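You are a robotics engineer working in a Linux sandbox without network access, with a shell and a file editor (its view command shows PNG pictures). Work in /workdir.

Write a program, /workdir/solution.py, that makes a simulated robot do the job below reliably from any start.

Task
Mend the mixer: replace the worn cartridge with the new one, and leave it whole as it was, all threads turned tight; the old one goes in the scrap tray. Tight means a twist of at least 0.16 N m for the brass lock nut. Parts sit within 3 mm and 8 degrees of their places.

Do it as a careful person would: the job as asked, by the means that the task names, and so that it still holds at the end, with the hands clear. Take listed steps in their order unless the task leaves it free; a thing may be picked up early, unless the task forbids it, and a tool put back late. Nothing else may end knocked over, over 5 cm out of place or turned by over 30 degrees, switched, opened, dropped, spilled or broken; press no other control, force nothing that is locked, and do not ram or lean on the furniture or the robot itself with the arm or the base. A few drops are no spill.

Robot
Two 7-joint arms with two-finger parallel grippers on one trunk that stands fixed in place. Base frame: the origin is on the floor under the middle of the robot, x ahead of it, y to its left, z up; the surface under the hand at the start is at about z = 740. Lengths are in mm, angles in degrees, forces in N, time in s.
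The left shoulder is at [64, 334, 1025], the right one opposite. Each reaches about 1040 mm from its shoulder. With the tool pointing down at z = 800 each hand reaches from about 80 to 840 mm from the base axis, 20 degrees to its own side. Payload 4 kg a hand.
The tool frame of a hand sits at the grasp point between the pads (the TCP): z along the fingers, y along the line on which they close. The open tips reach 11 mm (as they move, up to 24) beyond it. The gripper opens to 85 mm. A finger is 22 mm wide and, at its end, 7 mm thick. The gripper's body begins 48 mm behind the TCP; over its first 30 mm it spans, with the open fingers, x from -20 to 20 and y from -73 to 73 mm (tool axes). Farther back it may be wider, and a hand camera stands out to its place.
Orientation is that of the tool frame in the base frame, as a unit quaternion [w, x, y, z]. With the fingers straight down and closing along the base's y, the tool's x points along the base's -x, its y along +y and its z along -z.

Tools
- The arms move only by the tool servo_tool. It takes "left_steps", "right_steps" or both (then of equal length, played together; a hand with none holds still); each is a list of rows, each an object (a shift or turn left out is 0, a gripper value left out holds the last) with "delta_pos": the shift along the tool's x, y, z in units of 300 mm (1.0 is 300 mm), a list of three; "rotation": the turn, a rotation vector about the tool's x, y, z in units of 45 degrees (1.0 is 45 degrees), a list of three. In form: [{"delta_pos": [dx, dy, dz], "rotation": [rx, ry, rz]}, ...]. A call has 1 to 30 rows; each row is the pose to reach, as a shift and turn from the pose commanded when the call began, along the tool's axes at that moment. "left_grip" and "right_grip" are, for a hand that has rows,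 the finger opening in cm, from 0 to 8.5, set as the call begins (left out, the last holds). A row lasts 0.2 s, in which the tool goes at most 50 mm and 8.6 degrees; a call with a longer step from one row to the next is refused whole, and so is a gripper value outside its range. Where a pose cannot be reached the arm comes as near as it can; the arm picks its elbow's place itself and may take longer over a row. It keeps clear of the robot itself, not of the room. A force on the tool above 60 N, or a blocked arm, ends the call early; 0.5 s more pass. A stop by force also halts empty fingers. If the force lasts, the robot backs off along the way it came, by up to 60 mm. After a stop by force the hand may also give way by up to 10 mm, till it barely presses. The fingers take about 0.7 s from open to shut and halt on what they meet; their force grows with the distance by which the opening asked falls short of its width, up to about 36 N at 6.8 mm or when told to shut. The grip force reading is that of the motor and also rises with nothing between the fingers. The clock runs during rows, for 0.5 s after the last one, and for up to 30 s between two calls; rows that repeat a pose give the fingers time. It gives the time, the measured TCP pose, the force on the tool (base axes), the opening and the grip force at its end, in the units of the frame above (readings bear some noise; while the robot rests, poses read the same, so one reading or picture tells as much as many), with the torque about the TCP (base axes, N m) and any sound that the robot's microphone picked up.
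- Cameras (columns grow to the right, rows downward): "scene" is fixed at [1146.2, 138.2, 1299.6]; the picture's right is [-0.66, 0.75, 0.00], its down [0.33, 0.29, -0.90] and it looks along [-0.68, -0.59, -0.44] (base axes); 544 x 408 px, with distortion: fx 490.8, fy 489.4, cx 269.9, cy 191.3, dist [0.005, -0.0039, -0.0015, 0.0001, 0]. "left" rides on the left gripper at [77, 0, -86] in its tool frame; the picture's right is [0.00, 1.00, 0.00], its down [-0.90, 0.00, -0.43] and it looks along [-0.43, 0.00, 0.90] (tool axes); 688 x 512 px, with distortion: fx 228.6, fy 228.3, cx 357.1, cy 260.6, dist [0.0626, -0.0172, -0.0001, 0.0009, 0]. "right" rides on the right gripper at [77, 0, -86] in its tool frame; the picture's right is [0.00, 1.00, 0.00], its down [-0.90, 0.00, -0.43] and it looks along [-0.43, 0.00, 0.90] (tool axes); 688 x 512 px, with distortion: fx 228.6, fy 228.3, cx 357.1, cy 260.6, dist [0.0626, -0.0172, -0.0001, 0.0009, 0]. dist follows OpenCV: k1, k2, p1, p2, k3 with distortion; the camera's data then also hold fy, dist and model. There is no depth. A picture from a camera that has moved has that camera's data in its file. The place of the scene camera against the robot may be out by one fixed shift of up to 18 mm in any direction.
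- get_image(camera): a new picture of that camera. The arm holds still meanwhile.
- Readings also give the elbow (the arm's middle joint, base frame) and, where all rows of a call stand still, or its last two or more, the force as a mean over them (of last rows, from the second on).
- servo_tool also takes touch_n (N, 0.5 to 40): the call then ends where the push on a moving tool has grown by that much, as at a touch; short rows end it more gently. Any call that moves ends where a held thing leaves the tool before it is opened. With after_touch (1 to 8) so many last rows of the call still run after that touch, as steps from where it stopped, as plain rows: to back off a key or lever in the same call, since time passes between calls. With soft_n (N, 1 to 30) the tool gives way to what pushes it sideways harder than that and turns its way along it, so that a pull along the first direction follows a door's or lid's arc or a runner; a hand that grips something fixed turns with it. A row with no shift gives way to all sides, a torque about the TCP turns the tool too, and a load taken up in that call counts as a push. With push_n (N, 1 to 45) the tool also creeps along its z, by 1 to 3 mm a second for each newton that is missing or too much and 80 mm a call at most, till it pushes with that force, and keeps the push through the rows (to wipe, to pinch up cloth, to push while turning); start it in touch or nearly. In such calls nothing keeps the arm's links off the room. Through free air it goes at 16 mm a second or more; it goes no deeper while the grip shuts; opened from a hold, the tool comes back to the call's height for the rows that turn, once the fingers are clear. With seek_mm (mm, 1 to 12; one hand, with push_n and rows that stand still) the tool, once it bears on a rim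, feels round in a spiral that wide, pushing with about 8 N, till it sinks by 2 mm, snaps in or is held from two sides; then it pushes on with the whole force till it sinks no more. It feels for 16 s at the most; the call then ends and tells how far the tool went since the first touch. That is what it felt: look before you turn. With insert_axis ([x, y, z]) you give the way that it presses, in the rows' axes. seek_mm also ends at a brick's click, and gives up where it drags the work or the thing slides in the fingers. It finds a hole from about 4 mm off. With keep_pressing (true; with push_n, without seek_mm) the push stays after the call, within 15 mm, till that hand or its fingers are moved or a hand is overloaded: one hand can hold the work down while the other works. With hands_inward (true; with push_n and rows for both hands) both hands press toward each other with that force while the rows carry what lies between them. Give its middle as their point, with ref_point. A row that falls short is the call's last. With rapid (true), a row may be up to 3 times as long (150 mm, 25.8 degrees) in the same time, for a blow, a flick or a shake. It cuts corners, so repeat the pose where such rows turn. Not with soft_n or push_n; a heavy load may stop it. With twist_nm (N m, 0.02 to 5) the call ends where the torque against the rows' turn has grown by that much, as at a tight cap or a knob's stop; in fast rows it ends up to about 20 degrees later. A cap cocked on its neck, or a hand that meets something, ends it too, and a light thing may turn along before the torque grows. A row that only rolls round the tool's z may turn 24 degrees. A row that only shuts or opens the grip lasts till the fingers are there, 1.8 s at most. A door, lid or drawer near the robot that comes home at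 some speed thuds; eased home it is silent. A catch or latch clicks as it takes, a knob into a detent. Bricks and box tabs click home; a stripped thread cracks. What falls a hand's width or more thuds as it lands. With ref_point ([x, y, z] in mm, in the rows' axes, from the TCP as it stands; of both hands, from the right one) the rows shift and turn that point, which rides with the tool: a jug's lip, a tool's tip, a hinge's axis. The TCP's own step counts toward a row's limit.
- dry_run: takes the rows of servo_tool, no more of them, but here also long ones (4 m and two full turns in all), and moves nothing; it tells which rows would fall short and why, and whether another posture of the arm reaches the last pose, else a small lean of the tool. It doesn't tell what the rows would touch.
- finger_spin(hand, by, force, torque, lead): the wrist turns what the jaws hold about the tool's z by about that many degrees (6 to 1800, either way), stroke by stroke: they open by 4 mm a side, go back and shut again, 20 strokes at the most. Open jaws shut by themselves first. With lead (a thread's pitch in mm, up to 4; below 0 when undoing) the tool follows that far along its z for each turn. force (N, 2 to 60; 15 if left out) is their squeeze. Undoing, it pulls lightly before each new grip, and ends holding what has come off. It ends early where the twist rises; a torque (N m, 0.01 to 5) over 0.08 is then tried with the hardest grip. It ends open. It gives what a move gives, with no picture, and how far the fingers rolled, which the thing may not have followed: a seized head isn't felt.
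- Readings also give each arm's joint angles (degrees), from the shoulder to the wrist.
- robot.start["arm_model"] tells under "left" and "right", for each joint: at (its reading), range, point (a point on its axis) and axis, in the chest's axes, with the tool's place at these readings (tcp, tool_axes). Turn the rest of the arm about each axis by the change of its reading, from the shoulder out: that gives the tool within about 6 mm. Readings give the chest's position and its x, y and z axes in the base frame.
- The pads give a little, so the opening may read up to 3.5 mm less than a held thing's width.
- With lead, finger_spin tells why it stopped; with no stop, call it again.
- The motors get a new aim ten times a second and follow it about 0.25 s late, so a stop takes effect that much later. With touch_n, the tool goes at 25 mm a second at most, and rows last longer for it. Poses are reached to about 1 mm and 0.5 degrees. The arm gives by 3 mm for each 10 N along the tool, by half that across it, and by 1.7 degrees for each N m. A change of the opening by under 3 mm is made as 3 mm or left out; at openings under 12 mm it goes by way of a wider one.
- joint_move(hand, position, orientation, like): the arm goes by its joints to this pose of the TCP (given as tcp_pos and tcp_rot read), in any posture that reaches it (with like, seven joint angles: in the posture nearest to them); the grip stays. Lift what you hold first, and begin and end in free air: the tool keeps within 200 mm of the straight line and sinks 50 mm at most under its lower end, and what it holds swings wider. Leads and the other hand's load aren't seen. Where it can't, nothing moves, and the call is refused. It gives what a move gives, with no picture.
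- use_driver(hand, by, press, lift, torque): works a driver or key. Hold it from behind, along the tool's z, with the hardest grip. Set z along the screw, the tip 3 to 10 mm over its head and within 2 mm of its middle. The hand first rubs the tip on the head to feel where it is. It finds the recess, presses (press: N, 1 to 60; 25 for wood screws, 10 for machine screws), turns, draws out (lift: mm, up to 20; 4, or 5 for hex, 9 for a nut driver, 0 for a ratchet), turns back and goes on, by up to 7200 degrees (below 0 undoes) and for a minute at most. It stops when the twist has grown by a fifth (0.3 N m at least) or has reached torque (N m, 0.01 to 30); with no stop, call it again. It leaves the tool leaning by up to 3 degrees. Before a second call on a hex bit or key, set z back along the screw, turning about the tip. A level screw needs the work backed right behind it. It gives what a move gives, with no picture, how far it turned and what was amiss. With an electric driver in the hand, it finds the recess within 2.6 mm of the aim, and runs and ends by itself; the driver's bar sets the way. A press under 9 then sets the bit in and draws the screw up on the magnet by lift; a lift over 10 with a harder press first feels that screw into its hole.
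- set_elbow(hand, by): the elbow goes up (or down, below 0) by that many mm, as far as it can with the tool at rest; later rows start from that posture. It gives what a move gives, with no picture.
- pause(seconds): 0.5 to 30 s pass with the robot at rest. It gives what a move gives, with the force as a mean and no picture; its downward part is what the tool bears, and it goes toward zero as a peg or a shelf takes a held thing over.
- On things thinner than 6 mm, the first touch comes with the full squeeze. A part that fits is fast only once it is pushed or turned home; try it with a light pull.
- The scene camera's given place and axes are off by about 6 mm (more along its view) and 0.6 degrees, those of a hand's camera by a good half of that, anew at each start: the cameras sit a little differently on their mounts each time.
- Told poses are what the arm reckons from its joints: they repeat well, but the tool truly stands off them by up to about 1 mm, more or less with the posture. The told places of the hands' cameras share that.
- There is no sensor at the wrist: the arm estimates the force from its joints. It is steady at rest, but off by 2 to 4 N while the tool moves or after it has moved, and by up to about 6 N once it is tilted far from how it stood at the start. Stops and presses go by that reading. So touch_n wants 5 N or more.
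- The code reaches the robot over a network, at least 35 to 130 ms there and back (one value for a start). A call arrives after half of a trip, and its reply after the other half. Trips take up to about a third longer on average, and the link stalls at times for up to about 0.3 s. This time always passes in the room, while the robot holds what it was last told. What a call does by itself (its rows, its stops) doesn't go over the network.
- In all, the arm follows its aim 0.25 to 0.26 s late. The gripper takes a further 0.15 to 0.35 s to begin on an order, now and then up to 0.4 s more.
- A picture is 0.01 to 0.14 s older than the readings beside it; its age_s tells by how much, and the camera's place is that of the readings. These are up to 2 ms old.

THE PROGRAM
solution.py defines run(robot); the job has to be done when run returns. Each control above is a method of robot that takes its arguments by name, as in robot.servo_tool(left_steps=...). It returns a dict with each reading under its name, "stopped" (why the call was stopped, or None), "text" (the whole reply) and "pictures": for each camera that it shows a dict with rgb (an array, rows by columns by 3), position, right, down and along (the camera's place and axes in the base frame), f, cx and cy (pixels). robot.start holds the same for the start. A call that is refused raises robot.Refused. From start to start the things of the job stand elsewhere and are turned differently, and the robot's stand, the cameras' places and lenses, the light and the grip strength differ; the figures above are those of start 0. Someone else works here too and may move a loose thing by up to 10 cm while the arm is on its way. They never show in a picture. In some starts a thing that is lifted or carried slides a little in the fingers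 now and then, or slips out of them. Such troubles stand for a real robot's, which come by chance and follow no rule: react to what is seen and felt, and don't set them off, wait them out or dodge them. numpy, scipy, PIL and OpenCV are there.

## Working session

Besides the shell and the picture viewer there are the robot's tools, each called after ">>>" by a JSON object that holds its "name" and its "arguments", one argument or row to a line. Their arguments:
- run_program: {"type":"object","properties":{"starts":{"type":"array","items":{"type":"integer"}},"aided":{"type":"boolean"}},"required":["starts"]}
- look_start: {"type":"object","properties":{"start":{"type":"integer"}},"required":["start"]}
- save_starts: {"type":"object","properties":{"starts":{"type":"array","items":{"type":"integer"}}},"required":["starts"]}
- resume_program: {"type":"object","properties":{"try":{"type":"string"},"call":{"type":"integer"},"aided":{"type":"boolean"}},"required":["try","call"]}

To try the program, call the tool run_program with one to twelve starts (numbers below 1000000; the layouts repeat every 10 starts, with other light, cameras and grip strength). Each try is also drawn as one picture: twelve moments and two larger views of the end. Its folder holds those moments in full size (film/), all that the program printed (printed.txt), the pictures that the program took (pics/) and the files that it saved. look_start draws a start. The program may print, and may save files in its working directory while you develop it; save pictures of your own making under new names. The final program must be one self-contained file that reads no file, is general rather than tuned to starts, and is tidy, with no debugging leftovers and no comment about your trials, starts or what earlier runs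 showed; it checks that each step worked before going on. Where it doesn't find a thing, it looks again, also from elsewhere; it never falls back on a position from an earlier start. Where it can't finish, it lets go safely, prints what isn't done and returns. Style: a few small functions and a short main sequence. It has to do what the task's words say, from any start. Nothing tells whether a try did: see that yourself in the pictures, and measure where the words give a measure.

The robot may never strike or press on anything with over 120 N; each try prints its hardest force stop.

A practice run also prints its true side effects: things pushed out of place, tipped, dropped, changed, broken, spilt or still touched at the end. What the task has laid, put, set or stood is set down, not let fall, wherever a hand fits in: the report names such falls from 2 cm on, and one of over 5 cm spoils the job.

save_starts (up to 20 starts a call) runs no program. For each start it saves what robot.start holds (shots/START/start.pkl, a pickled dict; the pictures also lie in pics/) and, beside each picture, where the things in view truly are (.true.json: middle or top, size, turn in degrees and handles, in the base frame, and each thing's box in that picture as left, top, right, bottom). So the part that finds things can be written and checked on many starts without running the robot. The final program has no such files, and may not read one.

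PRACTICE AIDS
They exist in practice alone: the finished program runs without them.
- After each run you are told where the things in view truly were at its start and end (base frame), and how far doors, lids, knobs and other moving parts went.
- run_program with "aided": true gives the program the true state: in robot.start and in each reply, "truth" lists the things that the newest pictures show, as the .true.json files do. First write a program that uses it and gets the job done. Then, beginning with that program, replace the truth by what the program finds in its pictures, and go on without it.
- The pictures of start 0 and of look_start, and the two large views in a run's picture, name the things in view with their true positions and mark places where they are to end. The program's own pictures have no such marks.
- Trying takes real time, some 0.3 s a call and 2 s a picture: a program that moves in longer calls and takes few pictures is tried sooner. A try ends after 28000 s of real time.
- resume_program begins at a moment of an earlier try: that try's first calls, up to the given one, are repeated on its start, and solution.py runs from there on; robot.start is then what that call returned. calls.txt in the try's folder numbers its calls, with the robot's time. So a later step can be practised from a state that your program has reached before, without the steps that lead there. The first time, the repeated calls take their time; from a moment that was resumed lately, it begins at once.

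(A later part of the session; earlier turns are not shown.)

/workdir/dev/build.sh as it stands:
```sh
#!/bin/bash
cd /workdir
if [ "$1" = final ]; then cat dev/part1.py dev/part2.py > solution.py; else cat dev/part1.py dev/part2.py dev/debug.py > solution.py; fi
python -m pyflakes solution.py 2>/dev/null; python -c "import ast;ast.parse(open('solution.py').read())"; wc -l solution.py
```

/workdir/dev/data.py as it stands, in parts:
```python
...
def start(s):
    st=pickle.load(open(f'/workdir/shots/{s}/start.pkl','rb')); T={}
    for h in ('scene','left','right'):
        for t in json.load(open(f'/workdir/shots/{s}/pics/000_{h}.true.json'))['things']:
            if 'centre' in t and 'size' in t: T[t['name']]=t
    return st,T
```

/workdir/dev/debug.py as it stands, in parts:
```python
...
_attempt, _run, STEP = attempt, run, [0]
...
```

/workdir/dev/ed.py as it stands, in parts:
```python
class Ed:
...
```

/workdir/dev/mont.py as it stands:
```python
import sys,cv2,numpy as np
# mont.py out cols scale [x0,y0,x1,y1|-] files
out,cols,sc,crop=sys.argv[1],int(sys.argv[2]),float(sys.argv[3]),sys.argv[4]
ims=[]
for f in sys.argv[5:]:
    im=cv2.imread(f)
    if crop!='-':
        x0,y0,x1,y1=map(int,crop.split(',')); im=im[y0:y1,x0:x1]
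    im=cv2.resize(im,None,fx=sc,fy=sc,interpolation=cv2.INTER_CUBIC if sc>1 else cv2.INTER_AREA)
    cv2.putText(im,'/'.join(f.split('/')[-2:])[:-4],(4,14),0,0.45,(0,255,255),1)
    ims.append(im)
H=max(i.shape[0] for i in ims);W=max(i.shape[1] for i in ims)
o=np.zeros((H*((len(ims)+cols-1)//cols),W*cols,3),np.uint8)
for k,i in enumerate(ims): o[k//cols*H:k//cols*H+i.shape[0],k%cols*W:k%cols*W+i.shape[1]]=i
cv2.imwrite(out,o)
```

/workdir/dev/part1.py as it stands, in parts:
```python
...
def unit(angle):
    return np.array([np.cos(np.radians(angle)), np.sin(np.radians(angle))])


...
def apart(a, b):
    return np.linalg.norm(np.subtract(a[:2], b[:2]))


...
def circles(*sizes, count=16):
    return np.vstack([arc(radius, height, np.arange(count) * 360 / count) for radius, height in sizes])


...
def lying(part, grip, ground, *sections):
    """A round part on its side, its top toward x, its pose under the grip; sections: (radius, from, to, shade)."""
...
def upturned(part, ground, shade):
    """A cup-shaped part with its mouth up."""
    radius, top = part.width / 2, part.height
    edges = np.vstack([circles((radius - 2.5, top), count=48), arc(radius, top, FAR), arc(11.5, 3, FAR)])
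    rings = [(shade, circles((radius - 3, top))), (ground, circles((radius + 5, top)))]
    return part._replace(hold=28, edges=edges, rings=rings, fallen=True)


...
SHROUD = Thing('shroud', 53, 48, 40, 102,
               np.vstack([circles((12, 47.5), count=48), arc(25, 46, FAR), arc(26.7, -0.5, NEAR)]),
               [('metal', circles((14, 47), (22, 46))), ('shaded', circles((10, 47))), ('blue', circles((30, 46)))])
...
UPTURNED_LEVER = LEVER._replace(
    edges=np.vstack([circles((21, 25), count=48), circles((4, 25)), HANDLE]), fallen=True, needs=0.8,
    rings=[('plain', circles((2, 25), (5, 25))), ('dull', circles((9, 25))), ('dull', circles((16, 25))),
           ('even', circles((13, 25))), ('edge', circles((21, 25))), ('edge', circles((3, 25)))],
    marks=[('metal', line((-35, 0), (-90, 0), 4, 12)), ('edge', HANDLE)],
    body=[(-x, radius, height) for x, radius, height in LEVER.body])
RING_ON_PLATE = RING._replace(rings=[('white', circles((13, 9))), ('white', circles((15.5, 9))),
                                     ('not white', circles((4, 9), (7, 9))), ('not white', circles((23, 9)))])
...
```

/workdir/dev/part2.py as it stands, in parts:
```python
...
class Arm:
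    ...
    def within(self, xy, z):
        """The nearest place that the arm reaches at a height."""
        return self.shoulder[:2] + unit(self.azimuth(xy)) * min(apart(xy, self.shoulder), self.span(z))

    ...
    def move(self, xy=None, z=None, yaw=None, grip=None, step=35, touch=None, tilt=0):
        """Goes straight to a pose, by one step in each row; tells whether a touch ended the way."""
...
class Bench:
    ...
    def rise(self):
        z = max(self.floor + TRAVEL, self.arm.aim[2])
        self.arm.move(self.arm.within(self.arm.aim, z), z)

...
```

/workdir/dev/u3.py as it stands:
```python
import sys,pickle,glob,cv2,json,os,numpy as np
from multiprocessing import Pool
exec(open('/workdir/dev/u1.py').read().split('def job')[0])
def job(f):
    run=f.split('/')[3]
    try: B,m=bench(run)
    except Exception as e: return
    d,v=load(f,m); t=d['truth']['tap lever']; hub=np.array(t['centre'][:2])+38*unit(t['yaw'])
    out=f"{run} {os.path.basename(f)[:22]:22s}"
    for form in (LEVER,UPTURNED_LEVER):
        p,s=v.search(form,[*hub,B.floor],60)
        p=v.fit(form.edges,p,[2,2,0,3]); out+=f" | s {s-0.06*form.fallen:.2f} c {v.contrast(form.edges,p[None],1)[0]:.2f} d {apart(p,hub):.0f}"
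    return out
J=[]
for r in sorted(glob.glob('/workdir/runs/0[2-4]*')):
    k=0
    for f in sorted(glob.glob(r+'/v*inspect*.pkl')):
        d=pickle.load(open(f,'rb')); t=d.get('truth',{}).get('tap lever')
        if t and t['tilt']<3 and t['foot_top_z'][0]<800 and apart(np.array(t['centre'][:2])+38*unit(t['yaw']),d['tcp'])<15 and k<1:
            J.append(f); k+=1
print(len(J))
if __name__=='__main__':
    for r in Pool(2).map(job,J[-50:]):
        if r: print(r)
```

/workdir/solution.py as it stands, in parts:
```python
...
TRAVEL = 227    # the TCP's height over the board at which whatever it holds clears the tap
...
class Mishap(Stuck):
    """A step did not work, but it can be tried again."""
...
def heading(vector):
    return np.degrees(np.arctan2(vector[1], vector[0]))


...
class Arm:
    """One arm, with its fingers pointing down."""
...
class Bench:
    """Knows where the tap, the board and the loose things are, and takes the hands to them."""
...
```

>>> {"name": "resume_program", "arguments": {
  "try": "053_start132",
  "call": 45
}}

```text
start 132: the program ran to its end; ended at 111 s after 4 calls; force stops 0; side effects: none; picture: runs/056_start132/film.png
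truly, at the start (base frame, mm): new cartridge middle [397.0, -87.0, 796.0], turned -63.0 degrees; tap lever middle [521.0, 218.0, 913.0], turned -90.0 degrees; chrome shroud middle [521.0, 180.0, 877.0], turned -90.0 degrees; scrap tray top [496.0, -120.0, 755.0], turned 90.0 degrees; mixer tap body middle [521.0, 217.0, 809.0], turned -90.0 degrees; scrap tray middle [496.0, -120.0, 763.0], turned -90.0 degrees; blue work board middle [476.0, 210.0, 745.0], turned -90.0 degrees
truly, at the end (base frame, mm): new cartridge middle [397.0, -87.0, 796.0], turned -63.0 degrees; tap lever middle [401.0, 298.0, 763.0], turned -90.0 degrees; brass lock nut middle [521.0, 180.0, 875.0], turned -90.0 degrees; chrome shroud middle [522.0, -18.0, 775.0], turned -86.0 degrees; worn cartridge middle [521.0, 180.0, 872.0], turned -90.0 degrees; scrap tray top [496.0, -120.0, 755.0], turned 90.0 degrees; mixer tap body middle [521.0, 217.0, 809.0], turned -90.0 degrees; blue work board middle [476.0, 210.0, 745.0], turned -90.0 degrees; mixer leaflet middle [760.0, 119.0, 873.0], turned -85.0 degrees; scrap tray middle [496.0, -120.0, 763.0], turned -90.0 degrees
DROP 53 270 7
```

>>> {"name": "resume_program", "arguments": {
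  "try": "053_start132",
  "call": 45
}}

```text
start 132: the program ran to its end; ended at 111 s after 4 calls; force stops 0; side effects: none; picture: runs/057_start132/film.png
truly, at the start (base frame, mm): new cartridge middle [397.0, -87.0, 796.0], turned -63.0 degrees; tap lever middle [521.0, 218.0, 913.0], turned -90.0 degrees; chrome shroud middle [521.0, 180.0, 877.0], turned -90.0 degrees; scrap tray top [496.0, -120.0, 755.0], turned 90.0 degrees; mixer tap body middle [521.0, 217.0, 809.0], turned -90.0 degrees; scrap tray middle [496.0, -120.0, 763.0], turned -90.0 degrees; blue work board middle [476.0, 210.0, 745.0], turned -90.0 degrees
truly, at the end (base frame, mm): new cartridge middle [397.0, -87.0, 796.0], turned -63.0 degrees; tap lever middle [401.0, 298.0, 763.0], turned -90.0 degrees; brass lock nut middle [521.0, 180.0, 875.0], turned -90.0 degrees; chrome shroud middle [402.0, 184.0, 778.0], turned -90.0 degrees; worn cartridge middle [521.0, 180.0, 872.0], turned -90.0 degrees; scrap tray top [496.0, -120.0, 755.0], turned 90.0 degrees; mixer tap body middle [521.0, 217.0, 809.0], turned -90.0 degrees; blue work board middle [476.0, 210.0, 745.0], turned -90.0 degrees; mixer leaflet middle [760.0, 119.0, 873.0], turned -85.0 degrees; scrap tray middle [496.0, -120.0, 763.0], turned -90.0 degrees
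DROP 53 180 37
```

>>> {"name": "resume_program", "arguments": {
  "try": "053_start132",
  "call": 45
}}

```text
start 132: the program ran to its end; ended at 111 s after 4 calls; force stops 0; side effects: none; picture: runs/058_start132/film.png
truly, at the start (base frame, mm): new cartridge middle [397.0, -87.0, 796.0], turned -63.0 degrees; tap lever middle [521.0, 218.0, 913.0], turned -90.0 degrees; chrome shroud middle [521.0, 180.0, 877.0], turned -90.0 degrees; scrap tray top [496.0, -120.0, 755.0], turned 90.0 degrees; mixer tap body middle [521.0, 217.0, 809.0], turned -90.0 degrees; scrap tray middle [496.0, -120.0, 763.0], turned -90.0 degrees; blue work board middle [476.0, 210.0, 745.0], turned -90.0 degrees
truly, at the end (base frame, mm): new cartridge middle [397.0, -87.0, 796.0], turned -63.0 degrees; tap lever middle [400.0, 298.0, 763.0], turned -90.0 degrees; brass lock nut middle [521.0, 180.0, 875.0], turned -90.0 degrees; chrome shroud middle [418.0, -36.0, 778.0], turned 100.0 degrees; worn cartridge middle [521.0, 180.0, 872.0], turned -90.0 degrees; scrap tray top [496.0, -120.0, 755.0], turned 90.0 degrees; mixer tap body middle [521.0, 217.0, 809.0], turned -90.0 degrees; blue work board middle [476.0, 210.0, 745.0], turned -90.0 degrees; mixer leaflet middle [760.0, 119.0, 873.0], turned -85.0 degrees
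DROP 53 100 43
```

>>> {"name": "resume_program", "arguments": {
  "try": "053_start132",
  "call": 45
}}

```text
start 132: the program ran to its end; ended at 111 s after 4 calls; force stops 0; side effects: none; picture: runs/059_start132/film.png
truly, at the start (base frame, mm): new cartridge middle [397.0, -87.0, 796.0], turned -63.0 degrees; tap lever middle [521.0, 218.0, 913.0], turned -90.0 degrees; chrome shroud middle [521.0, 180.0, 877.0], turned -90.0 degrees; scrap tray top [496.0, -120.0, 755.0], turned 90.0 degrees; mixer tap body middle [521.0, 217.0, 809.0], turned -90.0 degrees; scrap tray middle [496.0, -120.0, 763.0], turned -90.0 degrees; blue work board middle [476.0, 210.0, 745.0], turned -90.0 degrees
truly, at the end (base frame, mm): new cartridge middle [397.0, -87.0, 796.0], turned -63.0 degrees; tap lever middle [401.0, 298.0, 763.0], turned -90.0 degrees; brass lock nut middle [521.0, 180.0, 875.0], turned -90.0 degrees; chrome shroud middle [397.0, 182.0, 778.0], turned -90.0 degrees; worn cartridge middle [521.0, 180.0, 872.0], turned -90.0 degrees; scrap tray top [496.0, -120.0, 755.0], turned 90.0 degrees; mixer tap body middle [521.0, 217.0, 809.0], turned -90.0 degrees; blue work board middle [476.0, 210.0, 745.0], turned -90.0 degrees; mixer leaflet middle [760.0, 119.0, 873.0], turned -85.0 degrees; scrap tray middle [496.0, -120.0, 763.0], turned -90.0 degrees
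DROP 53 180 38
```

>>> {"name": "resume_program", "arguments": {
  "try": "053_start132",
  "call": 45
}}

```text
start 132: the program ran to its end; ended at 111 s after 4 calls; force stops 0; side effects: mixer shroud on the floor; picture: runs/060_start132/film.png
truly, at the start (base frame, mm): new cartridge middle [397.0, -87.0, 796.0], turned -63.0 degrees; tap lever middle [521.0, 218.0, 913.0], turned -90.0 degrees; chrome shroud middle [521.0, 180.0, 877.0], turned -90.0 degrees; scrap tray top [496.0, -120.0, 755.0], turned 90.0 degrees; mixer tap body middle [521.0, 217.0, 809.0], turned -90.0 degrees; scrap tray middle [496.0, -120.0, 763.0], turned -90.0 degrees; blue work board middle [476.0, 210.0, 745.0], turned -90.0 degrees
truly, at the end (base frame, mm): new cartridge middle [397.0, -87.0, 796.0], turned -63.0 degrees; tap lever middle [401.0, 298.0, 763.0], turned -90.0 degrees; brass lock nut middle [521.0, 180.0, 875.0], turned -90.0 degrees; chrome shroud middle [12.0, 412.0, 27.0], turned -83.0 degrees; worn cartridge middle [521.0, 180.0, 872.0], turned -90.0 degrees; scrap tray top [496.0, -120.0, 755.0], turned 90.0 degrees; mixer tap body middle [521.0, 217.0, 809.0], turned -90.0 degrees; blue work board middle [476.0, 210.0, 745.0], turned -90.0 degrees; mixer leaflet middle [760.0, 119.0, 873.0], turned -85.0 degrees; scrap tray middle [496.0, -120.0, 763.0], turned -90.0 degrees
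DROP 53 180 25
```

>>> {"name": "resume_program", "arguments": {
  "try": "053_start132",
  "call": 45
}}

```text
start 132: the program ran to its end; ended at 111 s after 4 calls; force stops 0; side effects: none; picture: runs/061_start132/film.png
truly, at the start (base frame, mm): new cartridge middle [397.0, -87.0, 796.0], turned -63.0 degrees; tap lever middle [521.0, 218.0, 913.0], turned -90.0 degrees; chrome shroud middle [521.0, 180.0, 877.0], turned -90.0 degrees; scrap tray top [496.0, -120.0, 755.0], turned 90.0 degrees; mixer tap body middle [521.0, 217.0, 809.0], turned -90.0 degrees; scrap tray middle [496.0, -120.0, 763.0], turned -90.0 degrees; blue work board middle [476.0, 210.0, 745.0], turned -90.0 degrees
truly, at the end (base frame, mm): new cartridge middle [397.0, -87.0, 796.0], turned -63.0 degrees; tap lever middle [400.0, 298.0, 763.0], turned -90.0 degrees; brass lock nut middle [521.0, 180.0, 875.0], turned -90.0 degrees; chrome shroud middle [433.0, 216.0, 777.0], turned 178.0 degrees; worn cartridge middle [521.0, 180.0, 872.0], turned -90.0 degrees; scrap tray top [496.0, -120.0, 755.0], turned 90.0 degrees; mixer tap body middle [521.0, 217.0, 809.0], turned -90.0 degrees; blue work board middle [476.0, 210.0, 745.0], turned -90.0 degrees; mixer leaflet middle [760.0, 119.0, 873.0], turned -85.0 degrees
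DROP 53 100 27
```

>>> {"name": "resume_program", "arguments": {
  "try": "053_start132",
  "call": 45
}}

```text
start 132: the program ran to its end; ended at 111 s after 4 calls; force stops 0; side effects: none; picture: runs/062_start132/film.png
truly, at the start (base frame, mm): new cartridge middle [397.0, -87.0, 796.0], turned -63.0 degrees; tap lever middle [521.0, 218.0, 913.0], turned -90.0 degrees; chrome shroud middle [521.0, 180.0, 877.0], turned -90.0 degrees; scrap tray top [496.0, -120.0, 755.0], turned 90.0 degrees; mixer tap body middle [521.0, 217.0, 809.0], turned -90.0 degrees; scrap tray middle [496.0, -120.0, 763.0], turned -90.0 degrees; blue work board middle [476.0, 210.0, 745.0], turned -90.0 degrees
truly, at the end (base frame, mm): new cartridge middle [397.0, -87.0, 796.0], turned -63.0 degrees; tap lever middle [401.0, 298.0, 763.0], turned -90.0 degrees; brass lock nut middle [521.0, 180.0, 875.0], turned -90.0 degrees; chrome shroud middle [59.0, 194.0, 72.0], turned -109.0 degrees; worn cartridge middle [521.0, 180.0, 872.0], turned -90.0 degrees; scrap tray top [496.0, -120.0, 755.0], turned 90.0 degrees; mixer tap body middle [521.0, 217.0, 809.0], turned -90.0 degrees; blue work board middle [476.0, 210.0, 745.0], turned -90.0 degrees; mixer leaflet middle [760.0, 119.0, 873.0], turned -85.0 degrees; scrap tray middle [496.0, -120.0, 763.0], turned -90.0 degrees
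DROP 53 180 7
```

>>> {"name": "resume_program", "arguments": {
  "try": "053_start132",
  "call": 45
}}

```text
start 132: the program ran to its end; ended at 111 s after 4 calls; force stops 0; side effects: mixer shroud on the floor; picture: runs/063_start132/film.png
truly, at the start (base frame, mm): new cartridge middle [397.0, -87.0, 796.0], turned -63.0 degrees; tap lever middle [521.0, 218.0, 913.0], turned -90.0 degrees; chrome shroud middle [521.0, 180.0, 877.0], turned -90.0 degrees; scrap tray top [496.0, -120.0, 755.0], turned 90.0 degrees; mixer tap body middle [521.0, 217.0, 809.0], turned -90.0 degrees; scrap tray middle [496.0, -120.0, 763.0], turned -90.0 degrees; blue work board middle [476.0, 210.0, 745.0], turned -90.0 degrees
truly, at the end (base frame, mm): new cartridge middle [397.0, -87.0, 796.0], turned -63.0 degrees; tap lever middle [401.0, 298.0, 763.0], turned -90.0 degrees; brass lock nut middle [521.0, 180.0, 875.0], turned -90.0 degrees; chrome shroud middle [593.0, 421.0, 24.0], turned -22.0 degrees; worn cartridge middle [521.0, 180.0, 872.0], turned -90.0 degrees; scrap tray top [496.0, -120.0, 755.0], turned 90.0 degrees; mixer tap body middle [521.0, 217.0, 809.0], turned -90.0 degrees; blue work board middle [476.0, 210.0, 745.0], turned -90.0 degrees; mixer leaflet middle [760.0, 119.0, 873.0], turned -85.0 degrees; scrap tray middle [496.0, -120.0, 763.0], turned -90.0 degrees
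DROP 53 180 14
```

>>> {"name": "resume_program", "arguments": {
  "try": "053_start132",
  "call": 45
}}

```text
start 132: the program ran to its end; ended at 111 s after 4 calls; force stops 0; side effects: none; picture: runs/064_start132/film.png
truly, at the start (base frame, mm): new cartridge middle [397.0, -87.0, 796.0], turned -63.0 degrees; tap lever middle [521.0, 218.0, 913.0], turned -90.0 degrees; chrome shroud middle [521.0, 180.0, 877.0], turned -90.0 degrees; scrap tray top [496.0, -120.0, 755.0], turned 90.0 degrees; mixer tap body middle [521.0, 217.0, 809.0], turned -90.0 degrees; scrap tray middle [496.0, -120.0, 763.0], turned -90.0 degrees; blue work board middle [476.0, 210.0, 745.0], turned -90.0 degrees
truly, at the end (base frame, mm): new cartridge middle [397.0, -87.0, 796.0], turned -63.0 degrees; tap lever middle [401.0, 298.0, 763.0], turned -90.0 degrees; brass lock nut middle [521.0, 180.0, 875.0], turned -90.0 degrees; chrome shroud middle [520.0, 153.0, 910.0], turned -90.0 degrees; worn cartridge middle [521.0, 179.0, 873.0], turned -90.0 degrees; scrap tray top [496.0, -120.0, 755.0], turned 90.0 degrees; mixer tap body middle [521.0, 217.0, 809.0], turned -90.0 degrees; blue work board middle [476.0, 210.0, 745.0], turned -90.0 degrees; mixer leaflet middle [760.0, 119.0, 873.0], turned -85.0 degrees; scrap tray middle [496.0, -120.0, 763.0], turned -90.0 degrees
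DROP 53 270 7
```

>>> {"name": "resume_program", "arguments": {
  "try": "053_start132",
  "call": 45
}}

```text
start 132: the program ran to its end; ended at 111 s after 4 calls; force stops 0; side effects: none; picture: runs/065_start132/film.png
truly, at the start (base frame, mm): new cartridge middle [397.0, -87.0, 796.0], turned -63.0 degrees; tap lever middle [521.0, 218.0, 913.0], turned -90.0 degrees; chrome shroud middle [521.0, 180.0, 877.0], turned -90.0 degrees; scrap tray top [496.0, -120.0, 755.0], turned 90.0 degrees; mixer tap body middle [521.0, 217.0, 809.0], turned -90.0 degrees; scrap tray middle [496.0, -120.0, 763.0], turned -90.0 degrees; blue work board middle [476.0, 210.0, 745.0], turned -90.0 degrees
truly, at the end (base frame, mm): new cartridge middle [397.0, -87.0, 796.0], turned -63.0 degrees; tap lever middle [401.0, 298.0, 763.0], turned -90.0 degrees; brass lock nut middle [521.0, 180.0, 875.0], turned -90.0 degrees; chrome shroud middle [534.0, 15.0, 778.0], turned -175.0 degrees; worn cartridge middle [521.0, 180.0, 872.0], turned -90.0 degrees; scrap tray top [496.0, -120.0, 755.0], turned 90.0 degrees; mixer tap body middle [521.0, 217.0, 809.0], turned -90.0 degrees; blue work board middle [476.0, 210.0, 745.0], turned -90.0 degrees; mixer leaflet middle [760.0, 119.0, 873.0], turned -85.0 degrees; scrap tray middle [496.0, -120.0, 763.0], turned -90.0 degrees
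DROP 53 270 25
```

>>> {"name": "resume_program", "arguments": {
  "try": "053_start132",
  "call": 45
}}

```text
start 132: the program ran to its end; ended at 111 s after 4 calls; force stops 0; side effects: none; picture: runs/066_start132/film.png
truly, at the start (base frame, mm): new cartridge middle [397.0, -87.0, 796.0], turned -63.0 degrees; tap lever middle [521.0, 218.0, 913.0], turned -90.0 degrees; chrome shroud middle [521.0, 180.0, 877.0], turned -90.0 degrees; scrap tray top [496.0, -120.0, 755.0], turned 90.0 degrees; mixer tap body middle [521.0, 217.0, 809.0], turned -90.0 degrees; scrap tray middle [496.0, -120.0, 763.0], turned -90.0 degrees; blue work board middle [476.0, 210.0, 745.0], turned -90.0 degrees
truly, at the end (base frame, mm): new cartridge middle [397.0, -87.0, 796.0], turned -63.0 degrees; tap lever middle [401.0, 298.0, 763.0], turned -90.0 degrees; brass lock nut middle [521.0, 180.0, 875.0], turned -90.0 degrees; chrome shroud middle [519.0, 71.0, 783.0], turned -67.0 degrees; worn cartridge middle [521.0, 180.0, 872.0], turned -90.0 degrees; scrap tray top [496.0, -120.0, 755.0], turned 90.0 degrees; mixer tap body middle [521.0, 217.0, 809.0], turned -90.0 degrees; blue work board middle [476.0, 210.0, 745.0], turned -90.0 degrees; mixer leaflet middle [760.0, 119.0, 873.0], turned -85.0 degrees; scrap tray middle [496.0, -120.0, 763.0], turned -90.0 degrees
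DROP 53 270 37
```

>>> {"name": "resume_program", "arguments": {
  "try": "053_start132",
  "call": 45
}}

```text
start 132: the program ran to its end; ended at 111 s after 4 calls; force stops 0; side effects: none; picture: runs/067_start132/film.png
truly, at the start (base frame, mm): new cartridge middle [397.0, -87.0, 796.0], turned -63.0 degrees; tap lever middle [521.0, 218.0, 913.0], turned -90.0 degrees; chrome shroud middle [521.0, 180.0, 877.0], turned -90.0 degrees; scrap tray top [496.0, -120.0, 755.0], turned 90.0 degrees; mixer tap body middle [521.0, 217.0, 809.0], turned -90.0 degrees; scrap tray middle [496.0, -120.0, 763.0], turned -90.0 degrees; blue work board middle [476.0, 210.0, 745.0], turned -90.0 degrees
truly, at the end (base frame, mm): new cartridge middle [397.0, -87.0, 796.0], turned -63.0 degrees; tap lever middle [401.0, 298.0, 763.0], turned -90.0 degrees; brass lock nut middle [521.0, 180.0, 875.0], turned -90.0 degrees; chrome shroud middle [491.0, -19.0, 775.0], turned -143.0 degrees; worn cartridge middle [521.0, 180.0, 872.0], turned -90.0 degrees; scrap tray top [496.0, -120.0, 755.0], turned 90.0 degrees; mixer tap body middle [521.0, 217.0, 809.0], turned -90.0 degrees; blue work board middle [476.0, 210.0, 745.0], turned -90.0 degrees; mixer leaflet middle [760.0, 119.0, 873.0], turned -85.0 degrees; scrap tray middle [496.0, -120.0, 763.0], turned -90.0 degrees
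DROP 53 270 30
```

```bash
cd /workdir; ls runs/064_start132/pics runs/064_start132/film; cat runs/064_start132/calls.txt | tail -6; python - <<'E'
import cv2
im=cv2.imread('runs/064_start132/film.png'); print(im.shape)
cv2.imwrite('pics/h.png', im[600:])
E
```

```text
runs/064_start132/film:
00_100s.png
01_100s.png
02_111s.png
03_111s.png
04_111s.png
05_111s.png
06_111s.png
07_111s.png
08_111s.png
09_111s.png
10_111s.png
11_111s.png

runs/064_start132/pics:
065_scene.json
065_scene.png
44 99.5 s servo_tool
45 102.1 s servo_tool
46 103.1 s servo_tool
47 104.3 s servo_tool
48 110.8 s pause
49 110.9 s get_image
(1000, 1280, 3)
```

View /workdir/pics/h.png

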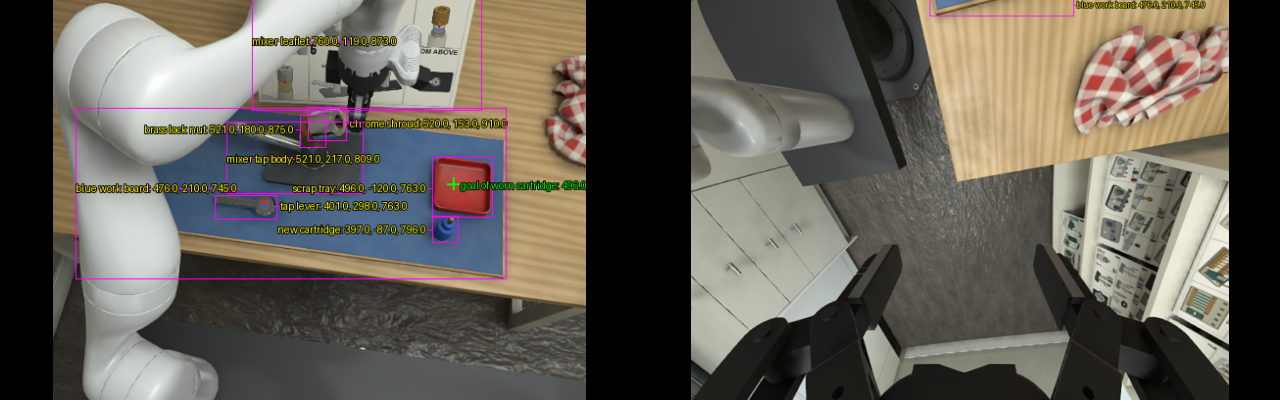

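```bash
cd /workdir/dev; python - <<'E'
from ed import Ed
e=Ed('part2.py')
e('''            self.rise()
            arm.move(arm.within(xy, high), high, yaw, grip)
''','''            self.rise()
            for place in self.detour(xy):
                arm.move(arm.within(place, high), high, yaw if apart(xy, self.tap) < 15 else None)
            arm.move(arm.within(xy, high), high, yaw, grip)
''')
e('''    def travel(self, xy, z, yaw, grip=None):
''','''    def detour(self, xy):
        """The places by which a held part leaves or reaches the tap: along the board, not toward the table's edge."""
        leaving, arriving = (apart(end, self.tap) < 15 for end in (self.arm.aim, xy))
        if not self.arm.held or leaving == arriving:
            return []
        axes = np.array([unit(self.tap[3]), unit(self.tap[3] + 90)])
        along, across = axes @ ((xy if leaving else self.arm.aim)[:2] - self.tap[:2])
        places = self.tap[:2] + np.array([(-70, 0), (-70, np.copysign(75, across))][:1 + (along > -70)]) @ axes
        return places if leaving else places[::-1]

    def travel(self, xy, z, yaw, grip=None):
''')
p=Ed('part1.py')
p("('blue', circles((30, 46)))])","('red or blue', circles((30, 46)))])")
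p("""          lying(SHROUD, 24, 'blue', (26.5, 0, 48, 'metal'))._replace(needs=0.84), upturned(SHROUD, 'blue', 'metal'),
          UPTURNED_LEVER, RING_ON_PLATE]""","""          lying(SHROUD, 24, 'red or blue', (26.5, 0, 48, 'metal'))._replace(needs=0.84),
          upturned(SHROUD, 'red or blue', 'metal'), UPTURNED_LEVER, RING_ON_PLATE]""")
E
cat u5.py | head -30; ls ../runs/052_start29 | head -5; grep -n "SHROUD\|shroud" u4.py u3.py u2.py | head
```

```text
import re,glob,numpy as np,collections
G=[]
for f in sorted(glob.glob('/workdir/runs/0[3-5]*/printed.txt')):
    c=[];look=''
    for l in open(f):
        if ' look ' in l: c=[];look=l.split()[-1]
        m=re.match(r'\s+\. search (.*?)(-lying|-upturned)? r\d+ (\[.*?\]) (\S+) ERR \[\s*(\S+)\s+(\S+).*tilt (\S+)',l)
        if m: last=(m[1],m[2] or '',float(m[4]),float(m[7]))
        m=re.match(r'\s+\. fit (.*?)(-lying|-upturned)? \[(.*?)\] from .*? c (\S+) ERR \[\s*(\S+)\s+(\S+)',l)
        if m and 'inspect' in look and last[0]==m[1]: c.append((*last,float(m[4]),np.hypot(float(m[5]),float(m[6].strip(']')))))
        if '. spot' in l and c: G.append((f[14:26],look[:4],c)); c=[]
for w in (1,1.5,2,3):
    bad=[]
    for f,look,c in G:
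        name,tilt=c[0][0],c[0][3]
        if name in('lever','scrap tray') or len(c)<2: continue
        true='' if tilt<20 else '-upturned' if tilt>160 else '-lying'
        if not any(x[1]==true and x[5]<25 for x in c): continue
        b=max(c,key=lambda x:x[2]-0.06*bool(x[1])+w*x[4])
        if b[1]!=true: bad.append((f,look,name,true,[(x[1],x[2],x[4]) for x in c]))
    print(w,len(G),len(bad))
    if w in(1,2): print(*bad,sep='\n')
calls.txt
film
film.png
pics
printed.txt
u4.py:3:NAMES = {'lever': 'tap lever', 'shroud': 'chrome shroud', 'lock nut': 'brass lock nut'}
u2.py:6:    for t,n in ((SHROUD,'chrome shroud'),(NUT,'brass lock nut'),(RING,'thrust ring')):
```

```bash
cd /workdir; cat > dev/path.py <<'E'


_move, PLAN, LEG = Arm.move, {}, [0]
def _inject(arm, xy=None, z=None, yaw=None, grip=None, **k):
    b = PLAN.get('bench')
    if b and arm.held and xy is not None and 30 < apart(xy, arm.aim) and min(apart(xy, b.tap), apart(arm.aim, b.tap)) < 15 \
            and arm.aim[2] > b.floor + TRAVEL - 5 and STEP[0] in PLAN['steps']:
        PLAN['steps'].remove(STEP[0]); part, rng = arm.held, PLAN['rng']
        way, s = unit(heading(xy[:2] - arm.aim[:2])), rng.uniform(0, 55)
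        end = arm.aim[:2] + max(70, s + 35) * way
        _move(arm, arm.aim[:2] + s * way); arm.held = None
        _move(arm, end, grip=part.width + 7)
        print('INJECT', part.name, f'{s:.0f}', 'leaving' if apart(xy, b.tap) > 15 else 'arriving')
        raise Mishap(f'the {part.name} was dropped')
    return _move(arm, xy, z, yaw, grip, **k)
Arm.move = _inject
_init = Bench.__init__
def _init2(b, robot):
    _init(b, robot); rng = np.random.default_rng(int(robot.start['pictures']['left']['rgb'].sum()))
    PLAN.update(bench=b, rng=rng, steps=list(rng.choice([2, 3, 4, 5, 7, 8, 9, 10, 11, 12], 3, replace=False)))
Bench.__init__ = _init2
E
dev/build.sh; cat dev/path.py >> solution.py
```

```text
1225 solution.py
```

>>> {"name": "run_program", "arguments": {
  "starts": [132,20,28,23,26,25],
  "aided": true
}}

```text
start 132: the program ran to its end; ended at 1054 s after 448 calls; force stops 0; side effects: none; picture: runs/068_start132/film.png
truly, at the start (base frame, mm): new cartridge middle [397.0, -87.0, 796.0], turned -63.0 degrees; tap lever middle [521.0, 218.0, 913.0], turned -90.0 degrees; chrome shroud middle [521.0, 180.0, 877.0], turned -90.0 degrees; scrap tray top [496.0, -120.0, 755.0], turned 90.0 degrees; mixer tap body middle [521.0, 217.0, 809.0], turned -90.0 degrees; scrap tray middle [496.0, -120.0, 763.0], turned -90.0 degrees; blue work board middle [476.0, 210.0, 745.0], turned -90.0 degrees
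truly, at the end (base frame, mm): new cartridge middle [521.0, 181.0, 872.0], turned -78.0 degrees; tap lever middle [521.0, 184.0, 917.0], turned -90.0 degrees; chrome shroud middle [521.0, 180.0, 877.0], turned -90.0 degrees; worn cartridge middle [495.0, -118.0, 800.0], turned -91.0 degrees; scrap tray top [496.0, -120.0, 755.0], turned 90.0 degrees

start 20: the program ran to its end; ended at 614 s after 281 calls; force stops 0; side effects: none; picture: runs/068_start20/film.png
truly, at the start (base frame, mm): new cartridge middle [477.0, -357.0, 796.0], turned -7.0 degrees; tap lever middle [699.0, -320.0, 913.0], turned -135.0 degrees; chrome shroud middle [672.0, -347.0, 877.0], turned -135.0 degrees; scrap tray top [465.0, -513.0, 755.0], turned 30.0 degrees; scrap tray middle [465.0, -513.0, 763.0], turned -150.0 degrees
truly, at the end (base frame, mm): new cartridge middle [673.0, -348.0, 872.0], turned -7.0 degrees; thrust ring middle [673.0, -348.0, 887.0], turned 134.0 degrees; tap lever middle [610.0, -231.0, 763.0], turned -135.0 degrees; brass lock nut middle [689.0, -566.0, 764.0], turned -63.0 degrees; chrome shroud middle [693.0, -149.0, 775.0], turned -120.0 degrees; worn cartridge middle [468.0, -514.0, 800.0], turned -135.0 degrees; scrap tray top [465.0, -514.0, 755.0], turned 30.0 degrees; scrap tray middle [465.0, -514.0, 763.0], turned -150.0 degrees

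start 28: the program ran to its end; ended at 417 s after 186 calls; force stops 0; side effects: none; picture: runs/068_start28/film.png
truly, at the start (base frame, mm): new cartridge middle [682.0, 38.0, 796.0], turned -96.0 degrees; tap lever middle [721.0, 218.0, 913.0], turned -90.0 degrees; chrome shroud middle [721.0, 180.0, 877.0], turned -90.0 degrees; scrap tray top [605.0, -96.0, 755.0], turned 129.0 degrees; mixer tap body middle [721.0, 217.0, 809.0], turned -90.0 degrees; blue work board middle [676.0, 210.0, 745.0], turned -90.0 degrees
truly, at the end (base frame, mm): new cartridge middle [682.0, 38.0, 796.0], turned -96.0 degrees; tap lever middle [592.0, 219.0, 763.0], turned -90.0 degrees; brass lock nut middle [721.0, 180.0, 875.0], turned -90.0 degrees; chrome shroud middle [638.0, 179.0, 782.0], turned 163.0 degrees; worn cartridge middle [721.0, 180.0, 872.0], turned -90.0 degrees; scrap tray top [605.0, -96.0, 755.0], turned 129.0 degrees

start 23: the program ran to its end; ended at 434 s after 184 calls; force stops 0; side effects: none; picture: runs/068_start23/film.png
truly, at the start (base frame, mm): new cartridge middle [576.0, -145.0, 796.0], turned 130.0 degrees; tap lever middle [571.0, 68.0, 913.0], turned -90.0 degrees; chrome shroud middle [571.0, 30.0, 877.0], turned -90.0 degrees; scrap tray top [546.0, -270.0, 755.0], turned 90.0 degrees; mixer tap body middle [571.0, 67.0, 809.0], turned -90.0 degrees; blue work board middle [526.0, 60.0, 745.0], turned -90.0 degrees; scrap tray middle [546.0, -270.0, 763.0], turned -90.0 degrees
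truly, at the end (base frame, mm): new cartridge middle [576.0, -145.0, 796.0], turned 130.0 degrees; tap lever middle [440.0, 67.0, 763.0], turned -89.0 degrees; brass lock nut middle [571.0, 30.0, 875.0], turned -90.0 degrees; chrome shroud middle [572.0, -36.0, 787.0], turned -90.0 degrees; worn cartridge middle [571.0, 30.0, 872.0], turned -90.0 degrees; scrap tray top [546.0, -270.0, 755.0], turned 90.0 degrees; scrap tray middle [546.0, -270.0, 763.0], turned -90.0 degrees

start 26: the program ran to its end; ended at 1024 s after 443 calls; force stops 0; side effects: mixer worn was dropped, not set down; mixer cartridge was dropped, not set down; mixer nut was dropped, not set down; picture: runs/068_start26/film.png
truly, at the start (base frame, mm): new cartridge middle [375.0, -446.0, 796.0], turned 24.0 degrees; tap lever middle [593.0, -426.0, 913.0], turned -135.0 degrees; chrome shroud middle [566.0, -453.0, 877.0], turned -135.0 degrees; scrap tray top [336.0, -648.0, 755.0], turned 45.0 degrees; mixer tap body middle [593.0, -427.0, 809.0], turned -135.0 degrees
truly, at the end (base frame, mm): new cartridge middle [567.0, -454.0, 872.0], turned -144.0 degrees; tap lever middle [594.0, -426.0, 913.0], turned -135.0 degrees; chrome shroud middle [566.0, -453.0, 877.0], turned -135.0 degrees; worn cartridge middle [339.0, -648.0, 800.0], turned -4.0 degrees; scrap tray top [337.0, -648.0, 755.0], turned 45.0 degrees; scrap tray middle [337.0, -648.0, 763.0], turned -135.0 degrees; mixer tap body middle [593.0, -427.0, 809.0], turned -135.0 degrees; blue work board middle [556.0, -400.0, 745.0], turned -135.0 degrees

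start 25: the program ran to its end; ended at 924 s after 411 calls; force stops 0; side effects: mixer worn was dropped, not set down; mixer lever was dropped, not set down; mixer nut was dropped, not set down; picture: runs/068_start25/film.png
truly, at the start (base frame, mm): new cartridge middle [667.0, -71.0, 796.0], turned -177.0 degrees; tap lever middle [621.0, 118.0, 913.0], turned -90.0 degrees; chrome shroud middle [621.0, 80.0, 877.0], turned -90.0 degrees; scrap tray top [460.0, -76.0, 755.0], turned 96.0 degrees; mixer tap body middle [621.0, 117.0, 809.0], turned -90.0 degrees; blue work board middle [576.0, 110.0, 745.0], turned -90.0 degrees; scrap tray middle [460.0, -76.0, 763.0], turned -84.0 degrees
truly, at the end (base frame, mm): tap lever middle [621.0, 120.0, 913.0], turned -90.0 degrees; chrome shroud middle [621.0, 81.0, 877.0], turned -90.0 degrees; worn cartridge middle [462.0, -72.0, 800.0], turned 97.0 degrees; scrap tray top [457.0, -76.0, 755.0], turned 98.0 degrees
```

```bash
cd /workdir/runs; for r in 068*; do echo "## $r"; grep -n "INJECT\|Trying\|Given\|mended\|withdraw" $r/printed.txt | cut -c1-140 | head -30; done
```

```text
## 068_start132
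197:INJECT thrust ring 22 leaving
198:Trying again: the thrust ring was dropped.
359:INJECT thrust ring 33 arriving
360:Trying again: the thrust ring was dropped.
558:INJECT lever 7 arriving
559:Trying again: the lever was dropped.
880:Given up: the lever was not found on the board within reach.
## 068_start20
295:INJECT thrust ring 44 arriving
296:Trying again: the thrust ring was dropped.
401:INJECT lock nut 26 arriving
402:Trying again: the lock nut was dropped.
577:Given up: the lock nut was not found on the board within reach.
## 068_start23
118:INJECT shroud 32 leaving
119:Trying again: the shroud was dropped.
509:Given up: the shroud was not found on the board within reach.
## 068_start25
166:INJECT lock nut 27 leaving
167:Trying again: the lock nut was dropped.
267:INJECT worn cartridge 46 leaving
268:Trying again: the worn cartridge was dropped.
571:INJECT lever 5 arriving
572:Trying again: the lever was dropped.
740:The mixer is mended.
## 068_start26
170:INJECT lock nut 39 leaving
171:Trying again: the lock nut was dropped.
309:INJECT worn cartridge 39 leaving
310:Trying again: the worn cartridge was dropped.
529:INJECT new cartridge 49 arriving
530:Trying again: the new cartridge was dropped.
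809:The mixer is mended.
## 068_start28
117:INJECT shroud 43 leaving
118:Trying again: the shroud was dropped.
518:Given up: the shroud was not found on the board within reach.
```

```bash
cd /workdir/runs; sed -n 119,175p 068_start23/printed.txt | grep "look\|spot\|TRUE" | cut -c1-170; echo; sed -n 118,175p 068_start28/printed.txt | grep "look\|spot\|TRUE" | cut -c1-170; echo; sed -n 402,460p 068_start20/printed.txt | grep "look\|spot\|TRUE" | cut -c1-170; echo;  sed -n 556,600p 068_start132/printed.txt | grep "look\|spot\|TRUE\|search" | cut -c1-170
```

```text
        TRUE chrome shroud [572.0, -36.0, 787.0] yaw -90.0 tilt 0 [763.0, 811.0]
[106.3] look v014_view_tap_lift_off
[120.8] look v015_locate_pick
      . spot shroud-upturned [ 576.5  -32.6  761.1 -110.5] 0.60 ERR [ 4.5  3.4 -1.9] tilt 0.0 (2.6s)
        TRUE thrust ring [571.0, 30.0, 887.0] yaw -90.0 tilt 0 [883.0, 892.0]
[126.3] look v016_inspect_locate
      . spot shroud-lying [460.3  39.2 751.1  76.2] 0.70 ERR [-111.7   75.2  -11.9] tilt 0.0 (1.0s)
[135.2] look v017_inspect_locate
      . spot shroud [573.6 -36.7 761.1   0.1] 0.85 ERR [ 1.6 -0.7 -1.9] tilt 0.0 (1.3s)
[141.5] look v018_inspect_locate
      . spot shroud-lying [469.5  18.8 751.1 124.8] 0.77 ERR [-102.5   54.8  -11.9] tilt 0.0 (1.4s)
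[147.3] look v019_inspect_locate

        TRUE chrome shroud [638.0, 179.0, 782.0] yaw 163.0 tilt 160 [748.0, 816.0]
[102.8] look v014_view_tap_lift_off
[116.7] look v015_locate_pick
      . spot shroud [ 633.9  180.   751.9 -165.5] 0.66 ERR [-4.1  1.   3.9] tilt 160.0 (3.5s)
[123.5] look v016_inspect_locate
      . spot shroud [615.8 205.2 751.9 111.3] 0.65 ERR [-22.2  26.2   3.9] tilt 160.0 (1.3s)
        TRUE thrust ring [721.0, 180.0, 887.0] yaw -90.0 tilt 0 [883.0, 892.0]
[127.5] look v017_inspect_locate
      . spot shroud-upturned [ 631.8  180.3  751.9 -175. ] 0.73 ERR [-6.2  1.3  3.9] tilt 160.0 (1.6s)
[133.6] look v018_inspect_locate
      . spot shroud [678.4 260.5 761.9   2.8] 0.62 ERR [40.4 81.5 13.9] tilt 160.0 (1.3s)
[136.8] look v019_inspect_locate

        TRUE brass lock nut [689.0, -566.0, 764.0] yaw -63.0 tilt 90 [737.0, 790.0]
[455.2] look v034_view_tap_lift_off
[468.8] look v035_locate_pick
      . spot lock nut-upturned [ 385.3 -552.3  750.9 -149.6] 0.62 ERR [-303.7   13.7   13.9] tilt 90.0 (2.8s)
[476.6] look v036_inspect_locate
      . spot lock nut None 0.00  (1.0s)
[484.9] look v037_inspect_locate
      . spot lock nut None 0.00  (1.0s)
[496.9] look v038_inspect_locate
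      . spot lock nut None 0.00  
[502.4] look v039_locate_pick
      . spot lock nut None 0.00  (1.8s)
[507.5] look v040_locate_pick
      . spot lock nut None 0.00  (2.0s)

        TRUE tap lever [521.0, 185.0, 917.0] yaw -90.0 tilt 7 [897.0, 937.0]
[695.5] look v044_view_tap_lift_off
      . search tap r150 [523.4 183.5 750.7 270. ] 0.89  
[695.5] look v045_see_lever_lift_off
      . search lever r30 [520.3 150.1 901.7  84. ] 0.61 ERR [-0.7  3.1  4.7] tilt 7.0 yaw -6.0 
[698.7] look v046_see_lever_lift_off
      . search lever r30 [520.3 150.1 901.7  84. ] 0.69 ERR [-0.7  3.1  4.7] tilt 7.0 yaw -6.0 
[700.4] look v047_see_lever_lift_off
      . search lever r30 [520.3 150.1 901.7  42. ] 0.74 ERR [-0.7  3.1  4.7] tilt 7.0 yaw -48.0 
[712.1] look v048_locate_pick
      . search lever r450 [490.5  85.2 760.7  99. ] 0.88 ERR [ -30.5  -60.8 -136.3] tilt 7.0 yaw 9.0 (1.6s)
      . search lever-lying r450 [540.5 157.2 760.7 309. ] 0.86 ERR [  19.5  -26.8 -136.3] tilt 7.0 (2.2s)
      . spot lever-lying [537.5 168.3 760.7 312.9] 0.80 ERR [  16.5   22.3 -136.3] tilt 7.0 yaw -137.1 (4.3s)
[719.6] look v049_inspect_locate
      . search lever r150 [491.5  24.3 750.7  93. ] 0.85 ERR [ -29.5 -121.7 -146.3] tilt 7.0 yaw 3.0 
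      . search lever-lying r150 [515.5  62.3 750.7 261. ] 0.93 ERR [  -5.5 -121.7 -146.3] tilt 7.0 (1.0s)
      . spot lever-lying [514.9  58.3 750.7 262.4] 0.87 ERR [  -6.1  -87.7 -146.3] tilt 7.0 yaw 172.4 (2.1s)
[723.7] look v050_inspect_locate
      . search lever r150 [486.9 174.3 760.7  93. ] 0.87 ERR [ -34.1   28.3 -136.3] tilt 7.0 yaw 3.0 
      . search lever-lying r150 [520.9 154.3 760.7 261. ] 0.74 ERR [  -0.1  -29.7 -136.3] tilt 7.0 (1.2s)
```

```bash
cd /workdir; python dev/mont.py pics/m.png 3 0.65 - runs/068_start23/v01[4567]*.png runs/068_start28/v01[4567]*.png runs/068_start20/v03[45]*.png runs/068_start132/v04[47]*.png
```

```text
(no output)
```

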